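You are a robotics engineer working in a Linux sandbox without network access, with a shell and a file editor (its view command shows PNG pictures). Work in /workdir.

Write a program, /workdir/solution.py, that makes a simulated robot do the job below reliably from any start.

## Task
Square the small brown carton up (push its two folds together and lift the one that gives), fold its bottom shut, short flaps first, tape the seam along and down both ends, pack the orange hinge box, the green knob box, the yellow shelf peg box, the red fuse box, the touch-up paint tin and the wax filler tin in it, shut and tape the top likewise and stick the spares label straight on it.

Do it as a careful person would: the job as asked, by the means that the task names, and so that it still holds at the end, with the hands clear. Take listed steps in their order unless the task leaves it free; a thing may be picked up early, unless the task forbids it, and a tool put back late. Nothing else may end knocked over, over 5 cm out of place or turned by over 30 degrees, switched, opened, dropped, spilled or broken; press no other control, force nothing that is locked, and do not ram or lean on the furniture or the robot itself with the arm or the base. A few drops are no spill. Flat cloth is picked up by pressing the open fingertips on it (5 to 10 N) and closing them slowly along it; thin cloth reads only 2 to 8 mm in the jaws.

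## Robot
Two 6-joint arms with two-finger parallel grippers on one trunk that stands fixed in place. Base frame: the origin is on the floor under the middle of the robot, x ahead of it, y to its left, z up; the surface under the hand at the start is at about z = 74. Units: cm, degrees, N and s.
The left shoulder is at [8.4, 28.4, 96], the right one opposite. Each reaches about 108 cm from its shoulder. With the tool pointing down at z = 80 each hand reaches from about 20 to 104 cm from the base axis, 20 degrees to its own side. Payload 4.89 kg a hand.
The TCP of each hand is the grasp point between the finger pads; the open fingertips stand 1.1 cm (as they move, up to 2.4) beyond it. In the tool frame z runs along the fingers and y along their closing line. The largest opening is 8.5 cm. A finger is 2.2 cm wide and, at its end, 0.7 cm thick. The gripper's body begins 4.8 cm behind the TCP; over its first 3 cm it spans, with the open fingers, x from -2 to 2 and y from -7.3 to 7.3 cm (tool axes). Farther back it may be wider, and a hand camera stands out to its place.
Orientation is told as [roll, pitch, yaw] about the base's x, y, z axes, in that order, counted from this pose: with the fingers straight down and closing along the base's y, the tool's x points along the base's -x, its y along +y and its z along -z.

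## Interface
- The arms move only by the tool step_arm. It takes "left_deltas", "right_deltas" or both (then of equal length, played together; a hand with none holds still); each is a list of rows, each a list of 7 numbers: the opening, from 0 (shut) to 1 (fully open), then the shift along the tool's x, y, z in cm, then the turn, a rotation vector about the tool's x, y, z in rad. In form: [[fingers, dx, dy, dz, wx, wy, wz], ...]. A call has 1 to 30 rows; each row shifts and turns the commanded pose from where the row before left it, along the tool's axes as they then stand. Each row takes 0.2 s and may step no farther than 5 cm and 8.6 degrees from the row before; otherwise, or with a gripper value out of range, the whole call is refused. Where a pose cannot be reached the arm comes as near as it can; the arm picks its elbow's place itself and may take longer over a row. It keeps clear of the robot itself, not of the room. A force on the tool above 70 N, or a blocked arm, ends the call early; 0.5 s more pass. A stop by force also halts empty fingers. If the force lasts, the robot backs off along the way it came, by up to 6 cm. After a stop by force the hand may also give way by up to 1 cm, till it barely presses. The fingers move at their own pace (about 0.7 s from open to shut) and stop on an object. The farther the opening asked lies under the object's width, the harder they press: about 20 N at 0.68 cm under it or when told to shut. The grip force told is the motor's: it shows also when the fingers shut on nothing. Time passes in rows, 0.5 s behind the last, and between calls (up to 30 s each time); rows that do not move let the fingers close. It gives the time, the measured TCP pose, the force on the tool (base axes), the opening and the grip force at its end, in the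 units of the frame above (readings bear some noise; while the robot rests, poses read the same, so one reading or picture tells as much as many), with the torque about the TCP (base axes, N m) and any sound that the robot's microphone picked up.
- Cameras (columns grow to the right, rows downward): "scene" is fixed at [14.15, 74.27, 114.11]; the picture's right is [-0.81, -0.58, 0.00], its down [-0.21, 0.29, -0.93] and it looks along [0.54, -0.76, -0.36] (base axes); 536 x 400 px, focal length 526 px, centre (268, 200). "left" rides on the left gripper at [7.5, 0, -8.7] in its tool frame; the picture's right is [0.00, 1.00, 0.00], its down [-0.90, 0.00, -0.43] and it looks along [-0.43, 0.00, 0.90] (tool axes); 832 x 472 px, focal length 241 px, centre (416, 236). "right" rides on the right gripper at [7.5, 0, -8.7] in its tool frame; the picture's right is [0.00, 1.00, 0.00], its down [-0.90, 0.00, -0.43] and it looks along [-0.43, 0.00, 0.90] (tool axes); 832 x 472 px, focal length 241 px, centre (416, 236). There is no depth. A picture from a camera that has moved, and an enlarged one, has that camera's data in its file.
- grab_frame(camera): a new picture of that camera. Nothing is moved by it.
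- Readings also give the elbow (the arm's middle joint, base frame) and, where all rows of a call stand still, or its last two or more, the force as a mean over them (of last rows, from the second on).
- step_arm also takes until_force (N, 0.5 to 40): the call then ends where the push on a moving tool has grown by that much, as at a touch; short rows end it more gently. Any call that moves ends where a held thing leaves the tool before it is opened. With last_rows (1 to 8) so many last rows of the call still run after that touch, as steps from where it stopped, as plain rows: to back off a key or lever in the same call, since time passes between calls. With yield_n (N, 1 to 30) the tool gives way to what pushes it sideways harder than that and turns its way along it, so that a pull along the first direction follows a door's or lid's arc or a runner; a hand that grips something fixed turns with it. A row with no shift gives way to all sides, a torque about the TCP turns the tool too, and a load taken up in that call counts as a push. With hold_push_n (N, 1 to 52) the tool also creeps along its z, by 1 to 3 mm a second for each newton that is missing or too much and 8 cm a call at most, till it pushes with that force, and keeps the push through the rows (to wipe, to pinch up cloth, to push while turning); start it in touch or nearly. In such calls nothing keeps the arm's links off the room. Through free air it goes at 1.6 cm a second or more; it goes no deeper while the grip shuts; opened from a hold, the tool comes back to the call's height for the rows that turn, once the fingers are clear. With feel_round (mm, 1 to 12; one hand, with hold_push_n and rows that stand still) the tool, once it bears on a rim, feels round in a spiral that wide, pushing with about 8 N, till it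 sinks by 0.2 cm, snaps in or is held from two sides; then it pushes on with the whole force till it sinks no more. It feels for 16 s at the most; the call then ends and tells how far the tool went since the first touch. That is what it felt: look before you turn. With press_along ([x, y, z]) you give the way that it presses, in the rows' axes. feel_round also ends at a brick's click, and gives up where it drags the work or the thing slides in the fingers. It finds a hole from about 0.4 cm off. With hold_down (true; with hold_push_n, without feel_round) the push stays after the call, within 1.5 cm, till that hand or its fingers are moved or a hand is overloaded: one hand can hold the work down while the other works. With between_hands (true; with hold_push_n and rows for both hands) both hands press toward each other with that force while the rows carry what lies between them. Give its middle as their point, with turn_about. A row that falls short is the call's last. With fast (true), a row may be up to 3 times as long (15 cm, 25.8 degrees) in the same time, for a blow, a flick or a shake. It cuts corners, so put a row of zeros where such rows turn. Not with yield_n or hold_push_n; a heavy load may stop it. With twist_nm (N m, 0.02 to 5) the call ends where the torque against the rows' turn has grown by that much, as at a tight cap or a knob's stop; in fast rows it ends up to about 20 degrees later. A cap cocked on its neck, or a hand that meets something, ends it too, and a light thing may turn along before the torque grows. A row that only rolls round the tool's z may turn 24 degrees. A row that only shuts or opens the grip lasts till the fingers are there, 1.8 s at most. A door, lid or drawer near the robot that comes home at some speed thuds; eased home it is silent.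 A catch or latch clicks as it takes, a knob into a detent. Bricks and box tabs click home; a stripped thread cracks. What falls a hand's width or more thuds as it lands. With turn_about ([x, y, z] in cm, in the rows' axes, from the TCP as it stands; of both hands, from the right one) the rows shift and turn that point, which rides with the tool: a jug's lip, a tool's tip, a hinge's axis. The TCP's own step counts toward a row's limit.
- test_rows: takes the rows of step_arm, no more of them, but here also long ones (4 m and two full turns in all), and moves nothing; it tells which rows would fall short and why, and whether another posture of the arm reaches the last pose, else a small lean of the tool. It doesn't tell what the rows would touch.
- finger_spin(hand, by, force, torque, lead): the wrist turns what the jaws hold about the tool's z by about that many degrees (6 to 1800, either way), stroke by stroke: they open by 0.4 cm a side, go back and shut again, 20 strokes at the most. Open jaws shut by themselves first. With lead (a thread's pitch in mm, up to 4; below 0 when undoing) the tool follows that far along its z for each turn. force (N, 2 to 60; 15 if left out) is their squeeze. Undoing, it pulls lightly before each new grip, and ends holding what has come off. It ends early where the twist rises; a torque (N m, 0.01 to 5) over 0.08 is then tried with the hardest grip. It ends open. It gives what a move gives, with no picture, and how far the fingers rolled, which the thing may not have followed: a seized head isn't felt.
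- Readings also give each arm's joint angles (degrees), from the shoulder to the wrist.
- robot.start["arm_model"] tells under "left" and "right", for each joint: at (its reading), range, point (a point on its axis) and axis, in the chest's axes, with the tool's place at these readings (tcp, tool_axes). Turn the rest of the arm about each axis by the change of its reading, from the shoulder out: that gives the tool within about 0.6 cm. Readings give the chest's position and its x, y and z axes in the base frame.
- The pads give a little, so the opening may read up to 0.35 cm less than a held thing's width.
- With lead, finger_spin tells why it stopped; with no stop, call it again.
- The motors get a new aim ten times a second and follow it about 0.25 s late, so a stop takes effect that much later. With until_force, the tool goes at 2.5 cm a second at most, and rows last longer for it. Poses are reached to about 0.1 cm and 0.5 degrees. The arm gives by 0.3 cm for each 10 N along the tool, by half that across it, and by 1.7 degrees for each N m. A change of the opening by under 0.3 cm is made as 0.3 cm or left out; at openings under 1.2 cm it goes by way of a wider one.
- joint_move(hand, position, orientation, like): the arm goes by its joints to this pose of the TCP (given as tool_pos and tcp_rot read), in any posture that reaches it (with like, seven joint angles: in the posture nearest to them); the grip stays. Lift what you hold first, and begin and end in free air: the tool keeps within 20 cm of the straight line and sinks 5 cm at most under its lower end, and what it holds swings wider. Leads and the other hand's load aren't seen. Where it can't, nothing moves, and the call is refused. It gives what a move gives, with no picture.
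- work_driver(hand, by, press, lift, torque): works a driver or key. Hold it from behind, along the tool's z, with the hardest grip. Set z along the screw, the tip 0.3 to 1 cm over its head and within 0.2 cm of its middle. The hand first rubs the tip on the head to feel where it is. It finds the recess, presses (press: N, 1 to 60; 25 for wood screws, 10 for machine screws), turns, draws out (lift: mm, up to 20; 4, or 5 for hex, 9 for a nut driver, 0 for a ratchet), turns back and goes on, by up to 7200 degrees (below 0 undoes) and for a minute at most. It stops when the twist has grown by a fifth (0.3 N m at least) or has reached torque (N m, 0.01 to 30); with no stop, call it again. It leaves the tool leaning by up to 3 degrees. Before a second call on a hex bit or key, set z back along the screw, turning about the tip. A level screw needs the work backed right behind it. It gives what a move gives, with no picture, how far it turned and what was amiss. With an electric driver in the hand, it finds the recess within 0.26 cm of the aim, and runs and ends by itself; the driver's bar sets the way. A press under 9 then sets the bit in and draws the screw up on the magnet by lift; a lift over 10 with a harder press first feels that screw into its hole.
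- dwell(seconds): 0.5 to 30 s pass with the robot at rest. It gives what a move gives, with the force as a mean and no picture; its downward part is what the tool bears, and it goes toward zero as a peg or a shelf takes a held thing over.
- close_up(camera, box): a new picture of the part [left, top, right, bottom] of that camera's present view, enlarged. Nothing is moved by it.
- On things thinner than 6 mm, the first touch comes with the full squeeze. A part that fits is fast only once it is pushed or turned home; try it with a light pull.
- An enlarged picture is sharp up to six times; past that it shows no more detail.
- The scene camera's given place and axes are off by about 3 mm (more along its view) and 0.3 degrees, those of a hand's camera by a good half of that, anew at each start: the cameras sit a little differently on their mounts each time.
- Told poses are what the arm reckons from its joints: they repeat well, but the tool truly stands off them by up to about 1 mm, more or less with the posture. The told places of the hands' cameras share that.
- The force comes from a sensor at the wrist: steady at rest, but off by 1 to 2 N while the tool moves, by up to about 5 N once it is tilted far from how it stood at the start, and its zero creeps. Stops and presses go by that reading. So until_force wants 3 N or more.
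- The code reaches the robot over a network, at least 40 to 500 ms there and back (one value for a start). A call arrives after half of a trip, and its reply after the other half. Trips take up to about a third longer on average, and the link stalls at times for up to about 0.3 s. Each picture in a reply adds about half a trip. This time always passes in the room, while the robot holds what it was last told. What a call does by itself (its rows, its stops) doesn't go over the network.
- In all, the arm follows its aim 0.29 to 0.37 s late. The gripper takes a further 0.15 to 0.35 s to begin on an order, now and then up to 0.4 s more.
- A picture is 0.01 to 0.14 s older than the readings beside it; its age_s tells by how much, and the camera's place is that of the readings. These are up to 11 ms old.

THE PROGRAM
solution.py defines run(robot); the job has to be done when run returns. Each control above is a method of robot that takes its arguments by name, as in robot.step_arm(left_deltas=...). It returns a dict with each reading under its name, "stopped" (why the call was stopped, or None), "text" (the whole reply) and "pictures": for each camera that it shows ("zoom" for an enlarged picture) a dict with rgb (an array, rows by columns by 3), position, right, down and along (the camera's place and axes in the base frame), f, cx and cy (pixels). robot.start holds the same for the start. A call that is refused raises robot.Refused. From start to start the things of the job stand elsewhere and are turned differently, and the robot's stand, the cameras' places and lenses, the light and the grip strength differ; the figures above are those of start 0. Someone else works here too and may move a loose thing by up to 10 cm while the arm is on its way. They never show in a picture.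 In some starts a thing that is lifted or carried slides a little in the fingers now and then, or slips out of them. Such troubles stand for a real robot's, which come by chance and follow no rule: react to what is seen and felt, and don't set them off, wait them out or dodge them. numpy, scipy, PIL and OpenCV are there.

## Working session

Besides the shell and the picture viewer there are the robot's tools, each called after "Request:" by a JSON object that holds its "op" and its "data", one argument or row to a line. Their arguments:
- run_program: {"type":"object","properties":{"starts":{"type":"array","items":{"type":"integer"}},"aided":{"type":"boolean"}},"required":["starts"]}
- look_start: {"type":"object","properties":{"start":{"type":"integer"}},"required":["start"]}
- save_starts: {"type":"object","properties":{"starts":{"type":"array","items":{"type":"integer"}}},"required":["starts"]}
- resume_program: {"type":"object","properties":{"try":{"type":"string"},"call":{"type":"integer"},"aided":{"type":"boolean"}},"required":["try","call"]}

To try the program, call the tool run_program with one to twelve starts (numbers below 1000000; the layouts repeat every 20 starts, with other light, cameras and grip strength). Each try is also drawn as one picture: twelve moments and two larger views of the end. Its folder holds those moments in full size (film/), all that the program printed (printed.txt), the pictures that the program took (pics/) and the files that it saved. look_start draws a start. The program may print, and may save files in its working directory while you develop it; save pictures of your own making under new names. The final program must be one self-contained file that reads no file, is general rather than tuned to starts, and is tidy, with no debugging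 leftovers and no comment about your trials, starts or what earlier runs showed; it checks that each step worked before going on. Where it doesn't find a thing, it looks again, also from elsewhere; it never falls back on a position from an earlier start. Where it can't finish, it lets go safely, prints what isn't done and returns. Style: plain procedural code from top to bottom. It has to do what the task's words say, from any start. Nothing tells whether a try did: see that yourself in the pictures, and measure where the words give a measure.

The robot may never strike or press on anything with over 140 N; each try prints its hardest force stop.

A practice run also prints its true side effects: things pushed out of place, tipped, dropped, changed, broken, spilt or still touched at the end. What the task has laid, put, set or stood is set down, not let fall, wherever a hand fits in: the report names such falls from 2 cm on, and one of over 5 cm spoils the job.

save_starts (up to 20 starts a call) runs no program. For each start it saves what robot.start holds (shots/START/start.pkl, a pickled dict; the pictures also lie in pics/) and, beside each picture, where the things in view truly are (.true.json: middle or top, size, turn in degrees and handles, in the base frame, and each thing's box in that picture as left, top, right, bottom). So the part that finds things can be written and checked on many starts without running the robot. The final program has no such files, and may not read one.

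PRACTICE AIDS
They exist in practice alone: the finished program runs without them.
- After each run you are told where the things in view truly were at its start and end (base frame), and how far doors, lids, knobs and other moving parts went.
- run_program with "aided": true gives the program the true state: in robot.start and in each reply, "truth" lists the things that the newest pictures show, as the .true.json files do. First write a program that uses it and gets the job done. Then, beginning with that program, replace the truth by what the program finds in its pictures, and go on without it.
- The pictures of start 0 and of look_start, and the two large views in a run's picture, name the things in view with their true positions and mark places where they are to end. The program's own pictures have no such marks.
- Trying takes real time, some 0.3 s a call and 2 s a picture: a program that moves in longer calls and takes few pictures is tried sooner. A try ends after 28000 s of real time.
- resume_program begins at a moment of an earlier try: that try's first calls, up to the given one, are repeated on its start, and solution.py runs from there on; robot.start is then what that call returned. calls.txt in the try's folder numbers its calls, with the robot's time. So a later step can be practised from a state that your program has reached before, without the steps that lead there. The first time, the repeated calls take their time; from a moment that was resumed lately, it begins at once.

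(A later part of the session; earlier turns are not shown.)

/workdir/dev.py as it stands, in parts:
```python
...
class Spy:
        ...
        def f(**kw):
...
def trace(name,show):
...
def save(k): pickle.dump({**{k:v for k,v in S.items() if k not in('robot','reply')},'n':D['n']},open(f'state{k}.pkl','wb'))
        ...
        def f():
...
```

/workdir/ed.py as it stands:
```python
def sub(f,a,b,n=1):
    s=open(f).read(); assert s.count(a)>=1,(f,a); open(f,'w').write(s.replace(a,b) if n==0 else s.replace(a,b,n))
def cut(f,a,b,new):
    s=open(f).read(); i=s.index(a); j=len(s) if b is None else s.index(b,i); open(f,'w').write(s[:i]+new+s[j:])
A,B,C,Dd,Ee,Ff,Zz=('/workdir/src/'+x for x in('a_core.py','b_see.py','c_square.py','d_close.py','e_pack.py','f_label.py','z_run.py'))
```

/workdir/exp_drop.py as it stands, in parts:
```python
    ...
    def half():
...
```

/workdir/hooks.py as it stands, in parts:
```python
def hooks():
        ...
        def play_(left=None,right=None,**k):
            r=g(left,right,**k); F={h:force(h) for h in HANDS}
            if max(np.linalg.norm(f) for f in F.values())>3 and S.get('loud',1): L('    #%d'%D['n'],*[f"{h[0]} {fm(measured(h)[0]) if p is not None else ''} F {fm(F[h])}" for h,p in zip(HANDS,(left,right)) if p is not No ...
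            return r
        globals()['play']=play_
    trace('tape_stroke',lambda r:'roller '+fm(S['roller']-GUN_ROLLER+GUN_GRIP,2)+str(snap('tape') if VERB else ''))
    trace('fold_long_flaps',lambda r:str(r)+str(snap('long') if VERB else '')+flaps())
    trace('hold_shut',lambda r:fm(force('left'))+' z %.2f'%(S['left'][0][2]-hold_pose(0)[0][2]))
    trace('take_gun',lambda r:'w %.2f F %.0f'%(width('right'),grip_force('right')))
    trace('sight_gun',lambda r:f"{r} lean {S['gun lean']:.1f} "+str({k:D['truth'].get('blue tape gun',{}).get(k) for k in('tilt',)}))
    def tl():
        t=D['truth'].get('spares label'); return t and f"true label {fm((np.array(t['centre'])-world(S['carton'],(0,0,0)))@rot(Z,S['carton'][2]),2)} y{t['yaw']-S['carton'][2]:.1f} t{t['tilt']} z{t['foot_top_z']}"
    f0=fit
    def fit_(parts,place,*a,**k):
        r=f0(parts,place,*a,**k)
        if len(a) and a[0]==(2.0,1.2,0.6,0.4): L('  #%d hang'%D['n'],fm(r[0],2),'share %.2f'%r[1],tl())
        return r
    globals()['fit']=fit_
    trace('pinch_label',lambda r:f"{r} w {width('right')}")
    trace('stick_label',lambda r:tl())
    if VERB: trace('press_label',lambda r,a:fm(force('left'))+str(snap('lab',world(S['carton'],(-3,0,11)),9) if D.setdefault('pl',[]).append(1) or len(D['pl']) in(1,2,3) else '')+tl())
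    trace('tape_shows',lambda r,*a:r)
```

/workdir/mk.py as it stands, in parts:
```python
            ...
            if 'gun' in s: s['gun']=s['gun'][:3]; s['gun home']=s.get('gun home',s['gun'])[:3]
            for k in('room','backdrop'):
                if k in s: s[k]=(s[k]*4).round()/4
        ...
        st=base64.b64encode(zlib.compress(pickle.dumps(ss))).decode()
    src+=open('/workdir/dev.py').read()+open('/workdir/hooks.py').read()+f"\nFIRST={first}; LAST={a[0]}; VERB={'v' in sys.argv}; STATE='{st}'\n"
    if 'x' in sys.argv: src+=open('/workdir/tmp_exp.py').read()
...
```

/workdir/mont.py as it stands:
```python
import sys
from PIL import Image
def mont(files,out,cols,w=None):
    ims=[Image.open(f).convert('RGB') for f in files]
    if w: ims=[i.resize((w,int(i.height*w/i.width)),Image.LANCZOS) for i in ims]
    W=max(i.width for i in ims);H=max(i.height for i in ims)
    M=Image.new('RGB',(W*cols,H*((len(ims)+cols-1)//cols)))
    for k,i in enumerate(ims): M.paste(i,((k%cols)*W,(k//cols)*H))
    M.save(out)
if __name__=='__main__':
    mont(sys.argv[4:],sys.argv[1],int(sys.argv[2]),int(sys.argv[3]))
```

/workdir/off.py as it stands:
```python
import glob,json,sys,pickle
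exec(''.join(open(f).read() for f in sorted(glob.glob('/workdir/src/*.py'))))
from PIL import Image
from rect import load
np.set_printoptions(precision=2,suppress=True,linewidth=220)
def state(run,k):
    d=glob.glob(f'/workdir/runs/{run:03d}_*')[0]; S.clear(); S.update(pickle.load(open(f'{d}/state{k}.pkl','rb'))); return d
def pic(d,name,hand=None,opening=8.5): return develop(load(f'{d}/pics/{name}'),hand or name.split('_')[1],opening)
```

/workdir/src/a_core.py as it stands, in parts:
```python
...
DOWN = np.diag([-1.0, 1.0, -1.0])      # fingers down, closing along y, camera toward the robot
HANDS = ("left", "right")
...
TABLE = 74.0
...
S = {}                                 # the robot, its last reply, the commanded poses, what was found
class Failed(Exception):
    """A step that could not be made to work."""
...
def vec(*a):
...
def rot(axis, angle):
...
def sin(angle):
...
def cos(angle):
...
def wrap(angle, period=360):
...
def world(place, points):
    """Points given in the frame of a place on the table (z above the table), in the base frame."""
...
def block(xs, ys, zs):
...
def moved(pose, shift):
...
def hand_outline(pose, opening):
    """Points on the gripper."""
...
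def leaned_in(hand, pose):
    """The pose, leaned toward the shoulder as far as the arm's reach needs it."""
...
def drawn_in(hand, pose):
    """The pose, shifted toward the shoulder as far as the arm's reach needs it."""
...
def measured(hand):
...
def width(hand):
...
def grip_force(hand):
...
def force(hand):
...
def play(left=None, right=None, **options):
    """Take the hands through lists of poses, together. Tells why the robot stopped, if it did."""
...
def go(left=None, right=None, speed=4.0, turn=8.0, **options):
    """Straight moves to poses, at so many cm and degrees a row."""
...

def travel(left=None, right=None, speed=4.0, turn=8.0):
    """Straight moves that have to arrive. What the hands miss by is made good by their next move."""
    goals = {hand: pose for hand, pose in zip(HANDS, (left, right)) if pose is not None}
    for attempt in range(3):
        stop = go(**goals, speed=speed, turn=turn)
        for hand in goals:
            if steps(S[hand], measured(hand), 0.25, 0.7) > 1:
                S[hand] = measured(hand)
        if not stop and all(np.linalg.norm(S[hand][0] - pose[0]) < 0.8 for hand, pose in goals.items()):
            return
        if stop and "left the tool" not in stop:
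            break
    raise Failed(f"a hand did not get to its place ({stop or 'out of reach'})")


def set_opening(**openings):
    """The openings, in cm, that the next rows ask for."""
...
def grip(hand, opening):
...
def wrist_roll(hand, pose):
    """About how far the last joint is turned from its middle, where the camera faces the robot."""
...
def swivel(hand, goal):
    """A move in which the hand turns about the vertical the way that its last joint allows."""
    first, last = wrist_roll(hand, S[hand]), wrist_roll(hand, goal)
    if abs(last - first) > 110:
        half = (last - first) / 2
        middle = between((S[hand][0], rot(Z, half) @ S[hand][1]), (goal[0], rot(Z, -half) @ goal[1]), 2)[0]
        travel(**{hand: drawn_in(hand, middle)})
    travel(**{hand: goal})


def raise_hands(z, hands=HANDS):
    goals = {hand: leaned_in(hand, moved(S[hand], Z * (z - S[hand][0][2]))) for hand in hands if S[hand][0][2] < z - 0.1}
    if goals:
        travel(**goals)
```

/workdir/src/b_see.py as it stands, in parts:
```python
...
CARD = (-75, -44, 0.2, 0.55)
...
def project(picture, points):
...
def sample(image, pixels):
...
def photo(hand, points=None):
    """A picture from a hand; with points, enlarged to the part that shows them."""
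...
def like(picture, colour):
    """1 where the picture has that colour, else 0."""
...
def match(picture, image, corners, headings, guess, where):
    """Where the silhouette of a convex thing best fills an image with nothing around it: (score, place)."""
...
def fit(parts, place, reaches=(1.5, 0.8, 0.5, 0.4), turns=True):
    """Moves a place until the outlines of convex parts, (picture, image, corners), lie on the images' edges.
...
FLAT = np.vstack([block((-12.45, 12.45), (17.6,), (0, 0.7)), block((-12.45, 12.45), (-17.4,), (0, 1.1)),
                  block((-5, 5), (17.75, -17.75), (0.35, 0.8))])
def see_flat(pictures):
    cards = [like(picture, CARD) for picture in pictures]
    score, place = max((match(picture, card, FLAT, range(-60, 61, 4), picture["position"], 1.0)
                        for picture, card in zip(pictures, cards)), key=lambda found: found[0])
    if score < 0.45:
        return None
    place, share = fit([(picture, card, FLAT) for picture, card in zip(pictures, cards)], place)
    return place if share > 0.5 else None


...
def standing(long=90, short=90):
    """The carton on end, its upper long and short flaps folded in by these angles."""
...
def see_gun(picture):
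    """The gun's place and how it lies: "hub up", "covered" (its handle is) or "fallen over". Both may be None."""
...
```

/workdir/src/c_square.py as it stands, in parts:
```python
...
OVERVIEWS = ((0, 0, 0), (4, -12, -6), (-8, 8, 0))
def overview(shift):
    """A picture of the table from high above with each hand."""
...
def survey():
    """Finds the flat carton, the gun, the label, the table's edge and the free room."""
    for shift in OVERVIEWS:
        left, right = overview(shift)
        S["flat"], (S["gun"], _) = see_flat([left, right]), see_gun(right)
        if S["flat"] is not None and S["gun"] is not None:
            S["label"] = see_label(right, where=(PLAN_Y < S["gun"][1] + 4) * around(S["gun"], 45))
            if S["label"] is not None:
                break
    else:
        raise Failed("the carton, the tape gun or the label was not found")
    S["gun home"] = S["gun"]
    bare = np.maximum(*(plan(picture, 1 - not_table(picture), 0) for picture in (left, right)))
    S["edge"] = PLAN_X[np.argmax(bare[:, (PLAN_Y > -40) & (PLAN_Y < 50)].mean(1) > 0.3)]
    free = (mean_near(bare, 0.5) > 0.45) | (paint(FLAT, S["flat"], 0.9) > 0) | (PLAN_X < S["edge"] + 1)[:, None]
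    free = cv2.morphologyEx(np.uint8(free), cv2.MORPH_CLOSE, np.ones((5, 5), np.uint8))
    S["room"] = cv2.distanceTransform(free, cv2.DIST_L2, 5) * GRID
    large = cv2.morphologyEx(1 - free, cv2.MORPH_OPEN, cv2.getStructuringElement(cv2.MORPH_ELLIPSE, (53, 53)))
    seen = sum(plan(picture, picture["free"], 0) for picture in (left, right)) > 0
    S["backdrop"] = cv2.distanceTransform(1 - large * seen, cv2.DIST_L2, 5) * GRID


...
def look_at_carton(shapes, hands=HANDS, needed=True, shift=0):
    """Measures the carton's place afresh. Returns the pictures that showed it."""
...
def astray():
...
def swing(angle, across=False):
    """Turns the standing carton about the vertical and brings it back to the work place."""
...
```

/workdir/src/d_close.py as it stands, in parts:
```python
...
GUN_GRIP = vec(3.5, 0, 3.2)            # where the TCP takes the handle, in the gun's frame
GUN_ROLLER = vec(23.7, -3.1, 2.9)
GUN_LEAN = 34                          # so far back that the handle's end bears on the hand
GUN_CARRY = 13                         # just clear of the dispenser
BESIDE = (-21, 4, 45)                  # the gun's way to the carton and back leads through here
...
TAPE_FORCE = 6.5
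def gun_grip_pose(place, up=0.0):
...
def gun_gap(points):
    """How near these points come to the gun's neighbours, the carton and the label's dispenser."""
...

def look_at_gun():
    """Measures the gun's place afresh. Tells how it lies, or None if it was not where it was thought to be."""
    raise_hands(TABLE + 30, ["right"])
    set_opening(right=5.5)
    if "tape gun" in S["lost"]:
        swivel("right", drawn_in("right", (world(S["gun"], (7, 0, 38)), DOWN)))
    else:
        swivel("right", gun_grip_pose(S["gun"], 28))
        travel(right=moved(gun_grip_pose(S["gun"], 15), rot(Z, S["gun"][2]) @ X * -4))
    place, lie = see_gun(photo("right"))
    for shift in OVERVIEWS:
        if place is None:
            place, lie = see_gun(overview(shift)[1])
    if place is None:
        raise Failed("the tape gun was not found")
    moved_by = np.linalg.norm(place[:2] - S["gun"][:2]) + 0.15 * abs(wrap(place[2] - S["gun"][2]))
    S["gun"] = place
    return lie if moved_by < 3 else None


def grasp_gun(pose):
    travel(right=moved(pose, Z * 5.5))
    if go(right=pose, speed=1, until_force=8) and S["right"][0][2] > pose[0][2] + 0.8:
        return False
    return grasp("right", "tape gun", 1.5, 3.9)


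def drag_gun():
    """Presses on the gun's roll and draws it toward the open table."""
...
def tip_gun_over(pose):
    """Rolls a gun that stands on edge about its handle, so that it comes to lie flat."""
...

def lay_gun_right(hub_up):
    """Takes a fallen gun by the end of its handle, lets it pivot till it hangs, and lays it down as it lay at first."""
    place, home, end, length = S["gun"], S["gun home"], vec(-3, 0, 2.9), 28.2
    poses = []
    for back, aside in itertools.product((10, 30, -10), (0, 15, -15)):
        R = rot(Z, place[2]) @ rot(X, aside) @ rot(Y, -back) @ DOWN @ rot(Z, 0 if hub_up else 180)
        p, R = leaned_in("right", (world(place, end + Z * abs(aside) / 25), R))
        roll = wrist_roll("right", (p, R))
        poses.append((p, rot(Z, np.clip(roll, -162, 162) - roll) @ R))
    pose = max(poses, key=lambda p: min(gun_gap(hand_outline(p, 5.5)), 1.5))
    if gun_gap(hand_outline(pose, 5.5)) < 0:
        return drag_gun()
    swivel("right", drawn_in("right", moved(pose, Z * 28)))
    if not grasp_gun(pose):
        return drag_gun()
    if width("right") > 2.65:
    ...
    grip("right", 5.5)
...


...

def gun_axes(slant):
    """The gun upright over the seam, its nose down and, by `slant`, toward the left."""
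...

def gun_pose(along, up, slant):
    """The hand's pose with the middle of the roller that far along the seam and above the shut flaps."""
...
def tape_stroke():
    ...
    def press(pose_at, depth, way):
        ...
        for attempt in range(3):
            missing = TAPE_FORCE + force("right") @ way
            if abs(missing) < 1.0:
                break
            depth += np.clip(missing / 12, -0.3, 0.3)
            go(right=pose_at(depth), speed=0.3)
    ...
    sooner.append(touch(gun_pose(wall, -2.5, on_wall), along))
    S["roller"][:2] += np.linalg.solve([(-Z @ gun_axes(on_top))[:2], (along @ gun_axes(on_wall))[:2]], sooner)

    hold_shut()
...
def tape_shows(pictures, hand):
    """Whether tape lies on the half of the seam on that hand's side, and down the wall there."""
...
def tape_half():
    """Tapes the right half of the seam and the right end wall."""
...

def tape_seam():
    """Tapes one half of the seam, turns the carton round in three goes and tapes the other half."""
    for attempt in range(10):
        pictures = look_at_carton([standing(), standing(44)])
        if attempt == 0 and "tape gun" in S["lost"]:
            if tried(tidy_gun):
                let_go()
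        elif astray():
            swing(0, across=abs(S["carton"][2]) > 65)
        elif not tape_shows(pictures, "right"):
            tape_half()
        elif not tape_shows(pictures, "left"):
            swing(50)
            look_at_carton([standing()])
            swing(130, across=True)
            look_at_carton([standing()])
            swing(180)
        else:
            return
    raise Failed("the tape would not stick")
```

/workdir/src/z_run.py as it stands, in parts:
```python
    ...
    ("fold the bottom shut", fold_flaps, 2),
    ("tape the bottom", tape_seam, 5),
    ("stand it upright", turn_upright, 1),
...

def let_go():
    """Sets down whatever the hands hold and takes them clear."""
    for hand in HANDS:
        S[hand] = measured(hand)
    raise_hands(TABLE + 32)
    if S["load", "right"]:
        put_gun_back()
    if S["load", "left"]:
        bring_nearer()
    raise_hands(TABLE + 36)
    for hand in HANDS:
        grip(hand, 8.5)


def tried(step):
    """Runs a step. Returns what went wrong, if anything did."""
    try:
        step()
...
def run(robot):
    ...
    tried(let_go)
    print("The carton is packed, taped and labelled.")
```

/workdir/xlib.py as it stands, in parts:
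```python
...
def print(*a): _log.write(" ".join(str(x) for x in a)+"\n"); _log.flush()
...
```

```bash
cd /workdir && sed -n '/#342 MOVED/,/== 7/p' runs/058_start70/log.txt | cut -c1-110 | head -30; cat > t5.py <<'E'
from off import *
d='runs/058_start77'; S.clear()
ims=[]
for a,b in(('003_left','004_right'),('017_left','018_right')):
    ps=[pic(d,a),pic(d,b)]
    cards=[like(p,CARD) for p in ps]
    r=[match(p,c,FLAT,range(-60,61,4),p['position'],1.0) for p,c in zip(ps,cards)]; print(r)
    print(fit([(p,c,FLAT) for p,c in zip(ps,cards)],max(r,key=lambda f:f[0])[1]))
    for p in ps:
        px=project(p,world((74.3,4,-3),block(np.arange(-10,11,2),np.arange(-15,16,3),(0.7,))))[None]
        print('hue',np.percentile(sample(p['hue'],px),(5,50,95)),'sat',np.percentile(sample(p['saturation'],px),(5,50,95)),'light',np.percentile(sample(p['light'],px),(5,50,95)),p['rgb'][int(px[0,60,1]),int(px[0,60,0])])
    if not ims: ims=[np.hstack([p['rgb'] for p in ps]),np.hstack([np.dstack([c]*3)*255 for c in cards]).astype('u1')]
print(S['table colour','left'],S['table colour','right'])
Image.fromarray(np.vstack(ims)).resize((1200,680)).save('v/a.png')
E
ls runs/058_start77/pics | head -30 | tr '\n' ' '; python3 t5.py
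```

```text
   #342 MOVED touch-up paint tin [81.6, 14.8, 76.0] [78.1, 9.9, 76.0]
   #343 MOVED touch-up paint tin [78.1, 9.9, 76.0] [76.9, 8.2, 76.0]
  #351 see_item tou None
  #354 see_item tou None
  #356 see_item tou None
  #358 see_item tou err -0.13,-0.11,0.00
  #361 see_item tou None
  #365 take_item tou span 4.6 w 4.73 o 4.30 F 22 suits False
  #370 lower 1.21 F 0.4,-1.0,0.7
  #375 see_item tou err 0.19,-0.04,0.00
  #379 take_item tou span 4.6 w 4.56 o 4.30 F 18 suits True
  #381 see_carton 65.42,3.11,-0.17 true c 57.8,3.0,79.2 y90.0 t90 rbf=90 btf=1 fbf=90 ltf=0 rw=90 rtf=2 ftf=1
  #385 lower -0.01 F 1.1,-0.5,0.3
  #388 put_in ora -3.8,0.1,2.5 y90 t0 | gre 3.0,0.2,2.4 y-89 t3 | yel 1.5,-7.0,2.0 y-180 t0 | red 3.5,0.3,5.6 
== 7 fold the top shut (call 389, clock 718, real 921) 
000_left.json 000_left.png 000_right.json 000_right.png 000_scene.json 000_scene.png 003_left.json 003_left.png 004_right.json 004_right.png 007_left.json 007_left.png 008_right.json 008_right.png 010_left.json 010_left.png 011_right.json 011_right.png 017_left.json 017_left.png 018_right.json 018_right.png 020_left.json 020_left.png 021_right.json 021_right.png 024_left.json 024_left.png 025_right.json 025_right.png [(np.float32(0.940096), array([74.25,  4.  , -4.  ])), (np.float32(0.9232852), array([74.5,  3.5, -4. ]))]
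(array([74.3 ,  3.97, -2.85]), np.float32(0.47880962))
hue [-58.19 -56.32 -54.73] sat [0.37 0.39 0.41] light [-0.09 -0.01  0.04] [147 115  77]
hue [-58.24 -57.14 -55.67] sat [0.39 0.4  0.42] light [-0.1  -0.03  0.04] [128  95  60]
[(np.float32(0.9416284), array([74.25,  4.  , -4.  ])), (np.float32(0.9222534), array([74.5,  3.5, -4. ]))]
(array([74.27,  3.96, -2.87]), np.float32(0.49833673))
hue [-58.45 -56.86 -54.61] sat [0.38 0.39 0.4 ] light [-0.08  0.01  0.06] [149 117  78]
hue [-58.36 -57.05 -55.83] sat [0.39 0.4  0.43] light [-0.17 -0.09 -0.01] [122  91  57]
[-0.13  0.06  4.8 ] [-0.09  0.04  4.65]
```

View /workdir/v/a.png

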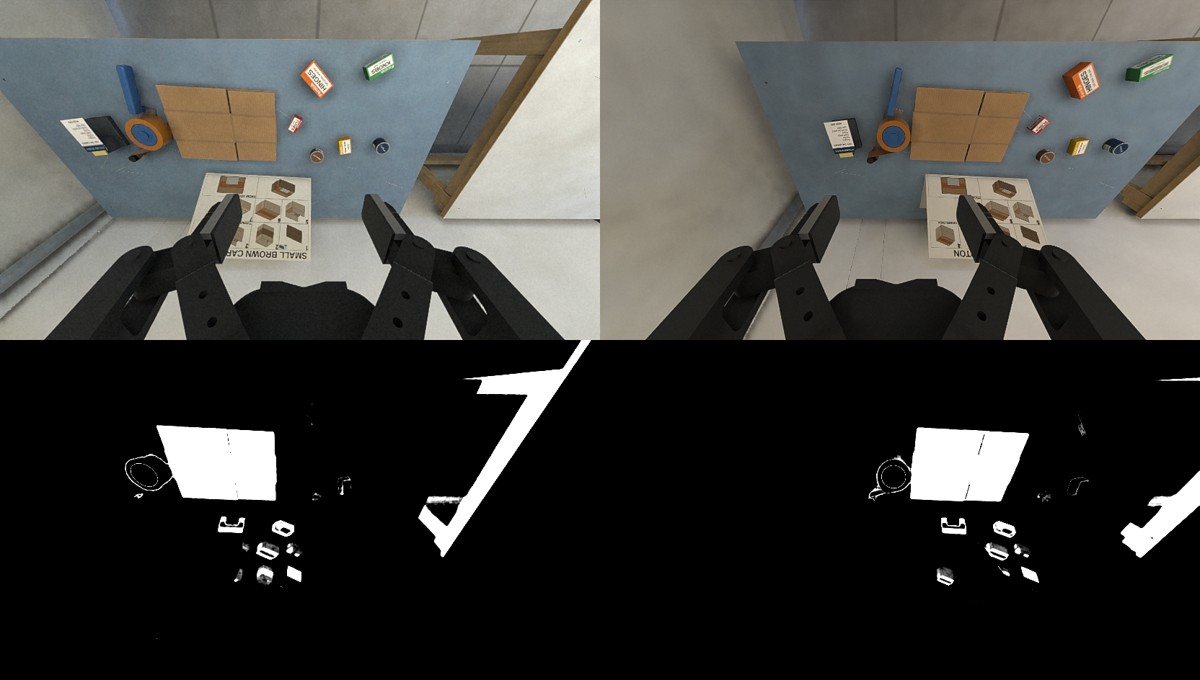

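```bash
cd /workdir && ls runs/058_start78/pics | grep png | awk -F_ '$1>=225 && $1<=300' | tr '\n' ' '; ls runs/058_start78/film; sed -n '228,250p' runs/058_start78/calls.txt | tr '\n' ';'; python3 mont.py v/a.png 2 620 $(ls runs/058_start78/pics/*.png | awk -F/ '{split($NF,a,"_"); if(a[1]>=240 && a[1]<=292) print}' | head -6)
```

```text
273_left.png 274_right.png 276_right.png 278_right.png 292_left.png 293_right.png 299_left.png 300_right.png 00_0s.png
01_29s.png
02_58s.png
03_85s.png
04_111s.png
05_141s.png
06_187s.png
07_232s.png
08_293s.png
09_365s.png
10_477s.png
11_574s.png
228 363.7 s step_arm;229 365.2 s step_arm;230 366.3 s step_arm;231 367.2 s step_arm;232 368.5 s step_arm;233 370.4 s step_arm;234 373.5 s step_arm;235 373.6 s grab_frame;236 373.8 s grab_frame;237 377.1 s step_arm;238 377.2 s grab_frame;239 378.8 s step_arm;240 379.0 s grab_frame;241 381.0 s step_arm;242 382.9 s step_arm;243 385.8 s step_arm;244 387.3 s step_arm;245 392.6 s step_arm;246 393.5 s step_arm;247 394.5 s step_arm;248 396.9 s step_arm;249 398.0 s step_arm;250 399.5 s step_arm;
```

View /workdir/v/a.png

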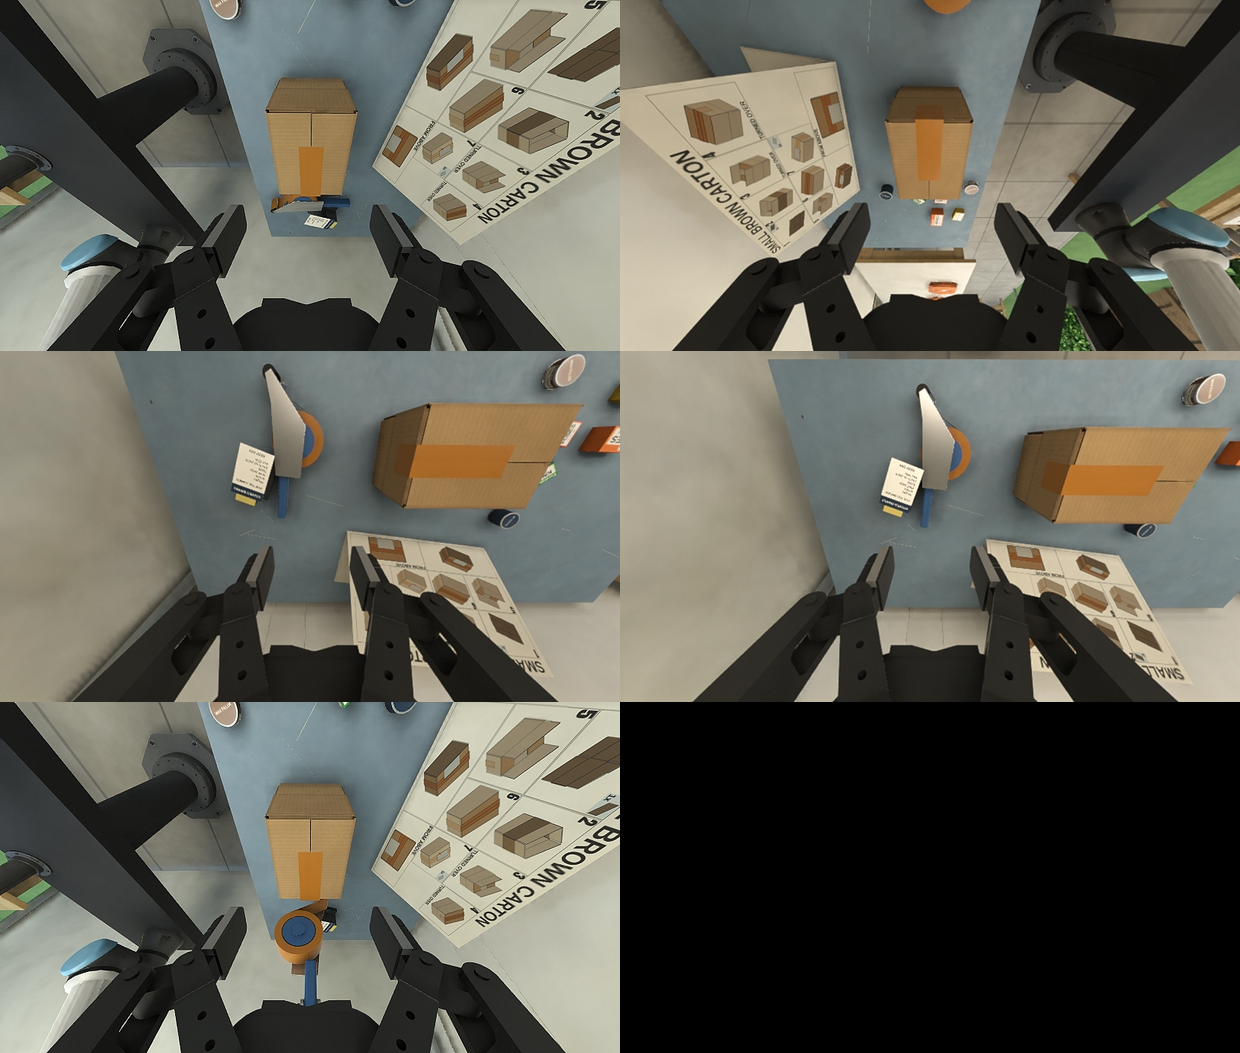

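```bash
cd /workdir && cat > p1.py <<'E'
from ed import *
sub(B,'''    if score < 0.45:
        return None
    place, share = fit([(picture, card, FLAT) for picture, card in zip(pictures, cards)], place)
    return place if share > 0.5 else None
''','''    place, share = fit([(picture, card, FLAT) for picture, card in zip(pictures, cards)], place)
    return place if score > 0.45 and share > 0.25 and score + share > 1.05 else None
''')
sub(A,'''def travel(left=None, right=None, speed=4.0, turn=8.0):''','''def travel(left=None, right=None, speed=4.0, turn=8.0, slack=0.8):''')
sub(A,'pose[0]) < 0.8 for hand','pose[0]) < slack for hand')
sub(A,'''        travel(**{hand: drawn_in(hand, middle)})
    travel(**{hand: goal})
''','''        travel(**{hand: drawn_in(hand, middle)}, slack=4)
    travel(**{hand: goal}, slack=4)
''')
sub(A,'''    if goals:
        travel(**goals)''','''    if goals:
        travel(**goals, slack=4)''')
cut(Dd,'def look_at_gun','def grasp_gun','''def gun_off(place):
    """How far the gun lies from that place."""
    return np.linalg.norm(S["gun"][:2] - place[:2]) + 0.15 * abs(wrap(S["gun"][2] - place[2]))


def look_at_gun():
    """Measures the gun's place afresh. Tells how it lies, or None if it was not where it was thought to be."""
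    raise_hands(TABLE + 30, ["right"])
    set_opening(right=5.5)
    if "tape gun" in S["lost"]:
        swivel("right", drawn_in("right", (world(S["gun"], (7, 0, 38)), DOWN)))
    else:
        swivel("right", gun_grip_pose(S["gun"], 28))
        travel(right=moved(gun_grip_pose(S["gun"], 15), rot(Z, S["gun"][2]) @ X * -4))
    place, lie = see_gun(photo("right"))
    for shift in OVERVIEWS:
        if place is None:
            place, lie = see_gun(overview(shift)[1])
    if place is None:
        raise Failed("the tape gun was not found")
    S["gun"], thought = place, S["gun"]
    return lie if gun_off(thought) < 3 else None


''')
cut(Dd,'def lay_gun_right','def gun_axes','''def hang_gun(hub_up):
    """Takes a fallen gun by the end of its handle and lifts it, so that it pivots till it hangs."""
    poses = []
    for back, aside in itertools.product((10, 30, -10), (0, 15, -15)):
        R = rot(Z, S["gun"][2]) @ rot(X, aside) @ rot(Y, -back) @ DOWN @ rot(Z, 0 if hub_up else 180)
        p, R = leaned_in("right", (world(S["gun"], GUN_END + Z * abs(aside) / 25), R))
        roll = wrist_roll("right", (p, R))
        poses.append((p, rot(Z, np.clip(roll, -162, 162) - roll) @ R))
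    pose = max(poses, key=lambda p: min(gun_gap(hand_outline(p, 5.5)), 1.5))
    if gun_gap(hand_outline(pose, 5.5)) < 0:
        return drag_gun()
    swivel("right", drawn_in("right", moved(pose, Z * 28)))
    if not grasp_gun(pose):
        return drag_gun()
    if width("right") > 2.65:
        return tip_gun_over(pose)
    S["load", "right"]["hangs"] = True
    set_opening(right=width("right") - 0.45)
    travel(right=drawn_in("right", moved(pose, Z * (GUN_HANG + 6))), speed=1.5, slack=4)


def lay_gun_down():
    """Sets the hanging gun on its nose and lays it over, so that it lies as it lay at first."""
    home = S["gun home"]
    nose, R = rot(Z, home[2]) @ X, rot(Z, home[2]) @ rot(Y, -42) @ DOWN
    arc = [drawn_in("right", (world(home, GUN_END + Z * (GUN_HANG - 2.4) * sin(a)) + nose * GUN_HANG * (1 - cos(a)), R))
           for a in range(90, -1, -3)]
    swivel("right", drawn_in("right", moved(arc[0], Z * 8)))
    travel(right=arc[0], speed=1.5, slack=4)
    if not play(right=arc[1:-1], until_force=25):
        go(right=moved(arc[-1], -Z * 0.3), speed=0.3, until_force=5)


def put_gun_back():
    S["gun"] = S["gun home"]
    if "hangs" in S["load", "right"]:
        lay_gun_down()
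    else:
        if abs(S["right"][1][2, 1]) > 0.15:
            travel(right=gun_pose(*BESIDE), speed=3, turn=6, slack=4)
        travel(right=gun_grip_pose(S["gun"], GUN_CARRY), speed=3, turn=6)
        if not go(right=gun_grip_pose(S["gun"], 1.5), speed=1.5, until_force=14):
            go(right=gun_grip_pose(S["gun"], -0.6), speed=0.3, until_force=5)
    grip("right", 5.5)


def take_gun(wanted=True):
    """Takes the gun by its handle, wherever it has fallen. If it is not wanted, only puts it in its place."""
    for attempt in range(14):
        lie = look_at_gun()
        pose = gun_grip_pose(S["gun"])
        if lie is None:
            if S["gun in place"]:
                S["gun home"] = S["gun"]
            continue
        S["gun in place"] = lie == "hub up" and gun_off(S["gun home"]) < 3.5
        if S["gun in place"]:
            S["lost"].pop("tape gun", None)
            if not wanted:
                return
        if lie == "covered":
            drag_gun()
        elif lie == "fallen over" or abs(S["gun"][2]) > 50 or gun_gap(hand_outline(pose, 5.5)) < -1.2:
            hang_gun(lie == "hub up")
        elif grasp_gun(pose):
            S["gun in place"], S["roller"], S["gun lean"] = False, GUN_ROLLER - GUN_GRIP, GUN_LEAN + 5
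            travel(right=gun_grip_pose(S["gun"], 4), speed=0.8)
            travel(right=gun_grip_pose(S["gun"], GUN_CARRY), speed=2)
            if wanted:
                return
        elif not S["gun in place"]:
            drag_gun()
        if S["load", "right"]:
            put_gun_back()
    raise Failed("the tape gun could not be picked up")


def tidy_gun():
    take_gun(wanted=False)
    raise_hands(TABLE + 31, ["right"])


''')
sub(Dd,'''GUN_ROLLER = vec(23.7''','''GUN_END = vec(-3, 0, 2.9)              # where it takes a gun that is to hang
GUN_HANG = 28.2                        # from there to the nose
GUN_ROLLER = vec(23.7''')
sub(Dd,'''            missing = TAPE_FORCE + force("right") @ way
''','''            missing = TAPE_FORCE + force("right") @ way
            if np.linalg.norm(force("right")) > 22:
                raise Failed("the tape gun is caught on the carton")
''')
sub(Dd,'''    S["roller"][:2] += np.linalg.solve([(-Z @ gun_axes(on_top))[:2], (along @ gun_axes(on_wall))[:2]], sooner)
''','''    shift = np.linalg.solve([(-Z @ gun_axes(on_top))[:2], (along @ gun_axes(on_wall))[:2]], sooner)
    S["roller"][:2] += shift
    if np.linalg.norm(shift) > 2.4:
        raise Failed("the tape gun has shifted in the fingers")
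''')
cut(Dd,'def tape_seam',None,'''def tape_seam():
    """Tapes one half of the seam, turns the carton round in three goes and tapes the other half."""
    untidy = 0
    for attempt in range(14):
        if not S["gun in place"] and "tape gun" not in S["lost"]:
            tidy_gun()
        pictures = look_at_carton([standing(), standing(44)])
        if not astray() and not tape_shows(pictures, "right"):
            tape_half()
        elif not S["gun in place"] and untidy < 2:
            untidy += 1
            if tried(tidy_gun):
                let_go()
        elif astray():
            swing(0, across=abs(S["carton"][2]) > 65)
        elif not tape_shows(pictures, "left"):
            swing(50)
            look_at_carton([standing()])
            swing(130, across=True)
            look_at_carton([standing()])
            swing(180)
        else:
            return
    raise Failed("the tape would not stick")
''')
sub(C,'''    S["gun home"] = S["gun"]
''','''    S["gun home"], S["gun in place"] = S["gun"], True
''')
cut(Zz,'def let_go','def tried','''def let_go():
    """Sets down whatever the hands hold and takes them clear."""
    for hand in HANDS:
        S[hand] = measured(hand)
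    if S["load", "right"]:
        go(right=moved(S["right"], 3 * (Z - Y)), speed=1, until_force=15)
    raise_hands(TABLE + 32)
    for hand, put_away in (("right", put_gun_back), ("left", bring_nearer)):
        if S["load", hand] and tried(put_away) and S["load", hand]:
            go(**{hand: moved(S[hand], Z * (TABLE - S[hand][0][2]))}, speed=1.5, until_force=6)
            grip(hand, 6.5)
    raise_hands(TABLE + 36)
    for hand in HANDS:
        grip(hand, 8.5)


''')
sub(Zz,'tape_seam, 5)','tape_seam, 8)',0)
sub(Zz,'''    print("The carton is packed, taped and labelled.")''','''    print("The carton is packed, taped and labelled.")
    if not S["gun in place"]:
        print("Not done: the tape gun is not back in its place.")''')
sub('/workdir/mk.py',"            for k in('room'","            s.setdefault('gun in place',not s['lost'].get('tape gun') is not None)\n            for k in('room'")
sub('/workdir/hooks.py',"    trace('tape_shows',","    for n in('drag_gun','tip_gun_over','hang_gun','lay_gun_down','tidy_gun'): trace(n,lambda r,*a:'w %.1f F %.0f'%(width('right'),grip_force('right')))\n    trace('tape_shows',")
E
python3 p1.py; ls runs/058_start78/*.pkl; cat mk.py | sed -n '8,22p' | cut -c1-160
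```

```text
runs/058_start78/state0.pkl
runs/058_start78/state1.pkl
runs/058_start78/state2.pkl
runs/058_start78/state3.pkl
runs/058_start78/state4.pkl
runs/058_start78/stateF229.pkl
runs/058_start78/stateF248.pkl
runs/058_start78/stateF302.pkl
runs/058_start78/stateF334.pkl
runs/058_start78/stateF366.pkl
        first=int(a[1]); ss=[]
        for r in a[2].split(','):
          r=r.split('_')
          for d in glob.glob(f'/workdir/runs/{int(r[0]):03d}_start'+(r[1] if r[1:] else '*')):
            if not os.path.exists(f'{d}/state{first}.pkl'): continue
            s=pickle.load(open(f'{d}/state{first}.pkl','rb'))
            if at: s={k:v for k,v in s.items() if k not in('left','right') and k[0]!='opening'}; s['n']=at[0]
            s['packed']=set(s.get('packed',()))
            if 'gun' in s: s['gun']=s['gun'][:3]; s['gun home']=s.get('gun home',s['gun'])[:3]
            s.setdefault('gun in place',not s['lost'].get('tape gun') is not None)
            for k in('room','backdrop'):
                if k in s: s[k]=(s[k]*4).round()/4
            ss.append(s); print('resume',d[9:],'call',s['n'])
        st=base64.b64encode(zlib.compress(pickle.dumps(ss))).decode()
    src+=open('/workdir/dev.py').read()+open('/workdir/hooks.py').read()+f"\nFIRST={first}; LAST={a[0]}; VERB={'v' in sys.argv}; STATE='{st}'\n"
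```

```bash
cd /workdir && cat > p1.py <<'E'
from ed import *
sub(Dd,'''        pose = gun_grip_pose(S["gun"])
        if lie is None:
            if S["gun in place"]:
''','''        pose = gun_grip_pose(S["gun"])
        hand_fits = abs(S["gun"][2]) < 50 and gun_gap(hand_outline(pose, 5.5)) > -1.2
        if lie is None:
            if S["gun in place"] and hand_fits:
''')
sub(Dd,'''lie == "fallen over" or abs(S["gun"][2]) > 50 or gun_gap(hand_outline(pose, 5.5)) < -1.2:''','''lie == "fallen over" or not hand_fits:''')
m='/workdir/mk.py'
sub(m,"first=int(a[1]); ss=[]","first=int(a[1][0]); tag=a[1][1:] or first; ss=[]")
sub(m,"state{first}.pkl","state{tag}.pkl",0)
sub(m,"s.setdefault('gun in place',not s['lost'].get('tape gun') is not None)","s.setdefault('gun in place','tape gun' not in s['lost'])")
E
python3 p1.py; python3 mk.py 4 4F229 58_78 @233
```

```text
resume runs/058_start78 call 233
```

Request:
{"op": "resume_program", "data": {
  "try": "058_start78",
  "call": 233,
  "aided": true
}}

```text
start 78: the program ran to its end; ended at 597 s after 118 calls; force stops 0; side effects: none; picture: runs/059_start78/film.png
truly, at the start (base frame, cm): small brown carton middle [71.0, 18.4, 74.2], turned -124.0 degrees; orange hinge box middle [67.4, 49.8, 75.8], turned -93.0 degrees; small brown carton inside top [67.3, 20.9, 81.6], turned -124.0 degrees; green knob box middle [75.6, 35.6, 75.8], turned -49.0 degrees; yellow shelf peg box middle [58.4, 48.6, 75.3], turned -100.0 degrees; red fuse box middle [66.2, 37.6, 75.4], turned 173.0 degrees; touch-up paint tin middle [86.3, 33.4, 76.0], turned 158.0 degrees; wax filler tin middle [55.4, 31.8, 75.2], turned 23.0 degrees; spares label middle [74.1, -30.7, 81.5], turned -111.0 degrees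; small brown carton back wall middle [62.9, 6.4, 75.1], turned to 178.0 degrees (shut 90.0, open 0.0); small brown carton back bottom flap middle [55.6, 11.3, 75.1], turned to 0.0 degrees (shut 90.0, open 0.0); small brown carton right bottom flap middle [54.1, 8.4, 74.4], turned to -0.0 degrees (shut 90.0, open 0.0); small brown carton back top flap middle [70.2, 1.5, 75.1], turned to 0.0 degrees (shut 90.0, open 0.0); small brown carton front bottom flap middle [63.7, 23.3, 74.2], turned to 0.0 degrees (shut 90.0, open 0.0); blue tape gun middle [72.5, -16.8, 76.9], turned 3.0 degrees; small brown carton left wall middle [72.8, 21.1, 74.8], turned to 2.0 degrees (shut 90.0, open 0.0)
truly, at the end (base frame, cm): small brown carton middle [77.8, 7.6, 86.4], turned 90.0 degrees; orange hinge box middle [67.4, 49.8, 75.8], turned -93.0 degrees; small brown carton inside top [70.4, 7.5, 90.9], turned 90.0 degrees; green knob box middle [75.6, 35.6, 75.8], turned -49.0 degrees; yellow shelf peg box middle [58.4, 48.6, 75.3], turned -100.0 degrees; red fuse box middle [66.2, 37.6, 75.4], turned 173.0 degrees; touch-up paint tin middle [86.3, 33.4, 76.0], turned 158.0 degrees; wax filler tin middle [55.4, 31.8, 75.2], turned 23.0 degrees; spares label middle [74.1, -30.8, 81.5], turned -111.0 degrees; small brown carton right bottom flap middle [70.3, 14.5, 90.9], turned to 92.4 degrees (shut 90.0, open 0.0); small brown carton left bottom flap middle [70.5, 0.5, 91.0], turned to 91.6 degrees (shut 90.0, open 0.0); small brown carton back bottom flap middle [66.7, 7.5, 91.4], turned to 90.4 degrees (shut 90.0, open 0.0); small brown carton front bottom flap middle [74.1, 7.5, 91.4], turned to 90.4 degrees (shut 90.0, open 0.0); small brown carton right wall middle [70.3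, 18.2, 86.4], turned to 89.6 degrees (shut 90.0, open 0.0); small brown carton left wall middle [70.5, -3.1, 86.4], turned to 89.6 degrees (shut 90.0, open 0.0); small brown carton back wall middle [63.0, 7.5, 86.4], turned to 90.4 degrees (shut 90.0, open 0.0)
truly, parts that move: small brown carton back wall turns from 90 (shut) to 0 (open) degrees: 178 at the start, 45 to 178 on the way, 90.4 at the end; small brown carton back bottom flap turns from 90 (shut) to 0 (open) degrees: 0 at the start, 0 to 90.6 on the way, 90.4 at the end; small brown carton right bottom flap turns from 90 (shut) to 0 (open) degrees: -0 at the start, -0 to 169.8 on the way, 92.4 at the end; small brown carton back top flap turns from 90 (shut) to 0 (open) degrees: 0 at the start, -0.3 to 1.4 on the way, 1.2 at the end; small brown carton front bottom flap turns from 90 (shut) to 0 (open) degrees: 0 at the start, 0 to 90.5 on the way, 90.4 at the end; small brown carton left wall turns from 90 (shut) to 0 (open) degrees: 2 at the start, 2 to 135 on the way, 89.6 at the end; small brown carton left top flap turns from 90 (shut) to 0 (open) degrees: 0 at the start, 0 to 0 on the way, 0 at the end; small brown carton left bottom flap turns from 90 (shut) to 0 (open) degrees: 0 at the start, 0 to 156.4 on the way, 91.6 at the end
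The carton is packed, taped and labelled.
```

```bash
cd /workdir && d=$(ls -d runs/* | tail -1); echo $d; cut -c1-130 $d/log.txt | grep -v hold_shut | head -50
```

```text
runs/059_start78
== 4 tape the bottom (call 233, clock 370, real 420) 
  #236 see_carton 70.48,8.05,-0.24 true c 63.2,8.3,86.4 y-90.0 t90 lbf=93 fbf=90 bbf=91 rbf=94 lw=90 bw=90 rw=90
  #236 tape_shows True
  #238 see_gun 79.5,-24.9,173.9 fallen over true None None None
  #240 see_gun 79.3,-24.9,173.1 fallen over true None None None
   #245 right off 2.28 F -1.0,-1.2,-1.7
  #245 hang_gun w 2.2 F 10
  #249 lay_gun_down w 2.2 F 11
  #253 see_gun 68.1,-18.1,2.3 hub up true [[67.9, -18.3, 76.9]] 2.0 0
trace take_gun TypeError("hooks.<locals>.<lambda>() got an unexpected keyword argument 'wanted'")
  #253 tidy_gun w 5.5 F 0
  #256 see_carton 70.46,8.13,-0.32 true c 63.2,8.3,86.4 y-90.0 t90 lbf=93 fbf=90 bbf=91 rbf=94 lw=90 bw=90 rw=90
  #256 tape_shows True
  #256 tape_shows False
  #263 carry True
  #266 see_carton 70.26,7.44,50.41 true c 65.5,2.0,86.4 y-40.0 t90 lbf=93 fbf=90 bbf=90 rbf=94 lw=90 bw=90 rw=90
  #273 carry True
  #276 see_carton 69.95,7.37,-49.89 true c 74.8,1.7,86.4 y40.0 t90 lbf=92 fbf=90 bbf=90 rbf=93 lw=90 bw=90 rw=90
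  #283 carry True
  #287 see_carton 70.21,7.42,0.39 true c 77.8,7.5,86.4 y90.0 t90 lbf=92 fbf=90 bbf=90 rbf=93 lw=90 bw=90 rw=90
  #287 tape_shows False
  #290 see_gun 68.1,-18.1,2.1 hub up true [[67.9, -18.3, 76.9]] 2.0 0
  #295 take_gun w 2.20 F 22
  #297 see_carton 70.25,7.33,0.47 true c 77.8,7.5,86.4 y90.0 t90 lbf=92 fbf=90 rbf=93 lw=90 ltf=0
  #300 sight_gun True lean 42.7 {'tilt': 94}
  #333 tape_stroke roller -0.38,-0.05,0.00
  #344 see_gun 68.4,-18.3,2.4 hub up true [[68.1, -18.5, 76.9]] 2.0 0
trace take_gun TypeError("hooks.<locals>.<lambda>() got an unexpected keyword argument 'wanted'")
  #345 tidy_gun w 5.5 F 0
  #349 see_carton 70.29,7.44,0.36 true c 77.8,7.6,86.4 y90.0 t90 lbf=92 fbf=90 bbf=90 rbf=92 lw=90 bw=90 rw=90
  #349 tape_shows True
  #349 tape_shows True
== end (call 351, clock 597, real 693) {'left': (40, 'j3', 277), 'right': (-1, 'j3', 245)}
```

```bash
cd /workdir && cat > p1.py <<'E'
from ed import *
sub(Dd,'''    set_opening(right=width("right") - 0.45)
''','''    set_opening(right=width("right") - 16 / grip_force("right"))     # about 16 N
''')
sub('/workdir/hooks.py',"trace('take_gun',lambda r:","trace('take_gun',lambda r,**k:")
E
python3 p1.py; python3 mk.py 9; grep -n '16 / grip' solution.py; grep -h 'put_in ' runs/058_start*/log.txt | grep '|' | cut -c1-260
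```

```text
1043:    set_opening(right=width("right") - 16 / grip_force("right"))     # about 16 N
  #356 put_in ora -3.7,-0.2,2.5 y-90 t0 | gre 3.2,-0.2,2.4 y-90 t3 | yel 1.6,-7.5,2.0 y180 t0 | red 3.5,-0.0,5.5 y-91 t3 | tou -3.5,0.1,6.3 y39 t0 | wax -0.1,7.6,1.9 y-75 t0
  #353 put_in ora -3.9,-0.1,2.5 y-89 t0 | gre 2.7,-0.1,2.4 y88 t3 | yel 1.2,-7.4,2.1 y0 t1 | red 3.3,0.0,5.6 y90 t3 | tou -3.6,0.3,6.3 y-24 t0 | wax -0.1,7.5,2.0 y117 t1
  #378 put_in ora -3.7,0.2,2.5 y91 t0 | gre 3.2,0.1,2.4 y-88 t3 | yel 1.6,-7.5,2.0 y-180 t0 | red 3.4,0.2,5.6 y-88 t3 | tou -3.5,0.2,6.3 y100 t0 | wax -0.1,7.6,1.9 y-173 t0
  #388 put_in ora -3.8,0.1,2.5 y90 t0 | gre 3.0,0.2,2.4 y-89 t3 | yel 1.5,-7.0,2.0 y-180 t0 | red 3.5,0.3,5.6 y-89 t3 | tou -3.2,0.3,6.3 y84 t0 | wax 0.1,7.5,1.9 y-65 t0
  #350 put_in ora -3.7,0.2,2.5 y-90 t0 | gre 3.1,0.3,2.4 y91 t3 | yel 1.4,-7.2,2.0 y0 t0 | red 3.4,0.1,5.6 y-88 t3 | tou -3.4,0.2,6.3 y-132 t0 | wax 0.1,7.7,1.9 y-2 t0
  #388 put_in ora -3.5,-0.1,2.4 y-87 t3 | gre 3.4,0.2,2.4 y-90 t3 | yel 1.3,-7.3,2.0 y-178 t0 | red 3.3,0.1,5.6 y-90 t3 | tou -3.5,-0.0,6.2 y-131 t3 | wax 0.1,7.7,1.9 y-118 t0
  #391 put_in ora -3.6,0.3,2.5 y-92 t0 | gre 3.0,-0.0,2.4 y-91 t3 | yel 1.5,-7.4,2.0 y-89 t0 | red 3.3,-0.1,5.6 y-91 t3 | tou -3.3,0.1,6.3 y-129 t0 | wax -0.2,7.7,1.9 y-79 t0
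  #350 put_in ora -3.8,-0.1,2.5 y91 t0 | gre 3.0,-0.1,2.4 y88 t3 | yel 1.5,-7.8,2.0 y0 t0 | red 3.5,-0.2,5.6 y90 t3 | tou -3.5,-0.1,6.3 y135 t0 | wax 0.1,7.7,1.9 y129 t0
  #365 put_in ora -3.7,-0.4,2.5 y90 t0 | gre 3.3,-0.3,2.4 y88 t3 | yel 1.5,-7.8,2.0 y-1 t0 | red 3.5,-0.3,5.6 y-91 t3 | tou -3.5,-0.2,6.3 y-81 t0 | wax 0.0,8.0,1.9 y115 t0
  #414 put_in ora -3.7,0.2,2.5 y90 t0 | gre 2.9,0.0,2.3 y-90 t3 | yel 1.6,-7.4,2.0 y180 t0 | red 3.3,0.2,5.5 y88 t3 | tou -3.4,0.1,6.3 y-98 t0 | wax 0.1,7.5,1.9 y147 t0
  #367 put_in ora -3.7,-0.2,2.5 y91 t0 | gre 3.2,-0.1,2.4 y-90 t3 | yel 1.5,-7.6,2.0 y-178 t0 | red 3.3,-0.0,5.6 y-90 t3 | tou -3.5,-0.1,6.3 y-45 t0 | wax -0.4,7.9,1.9 y-33 t0
```

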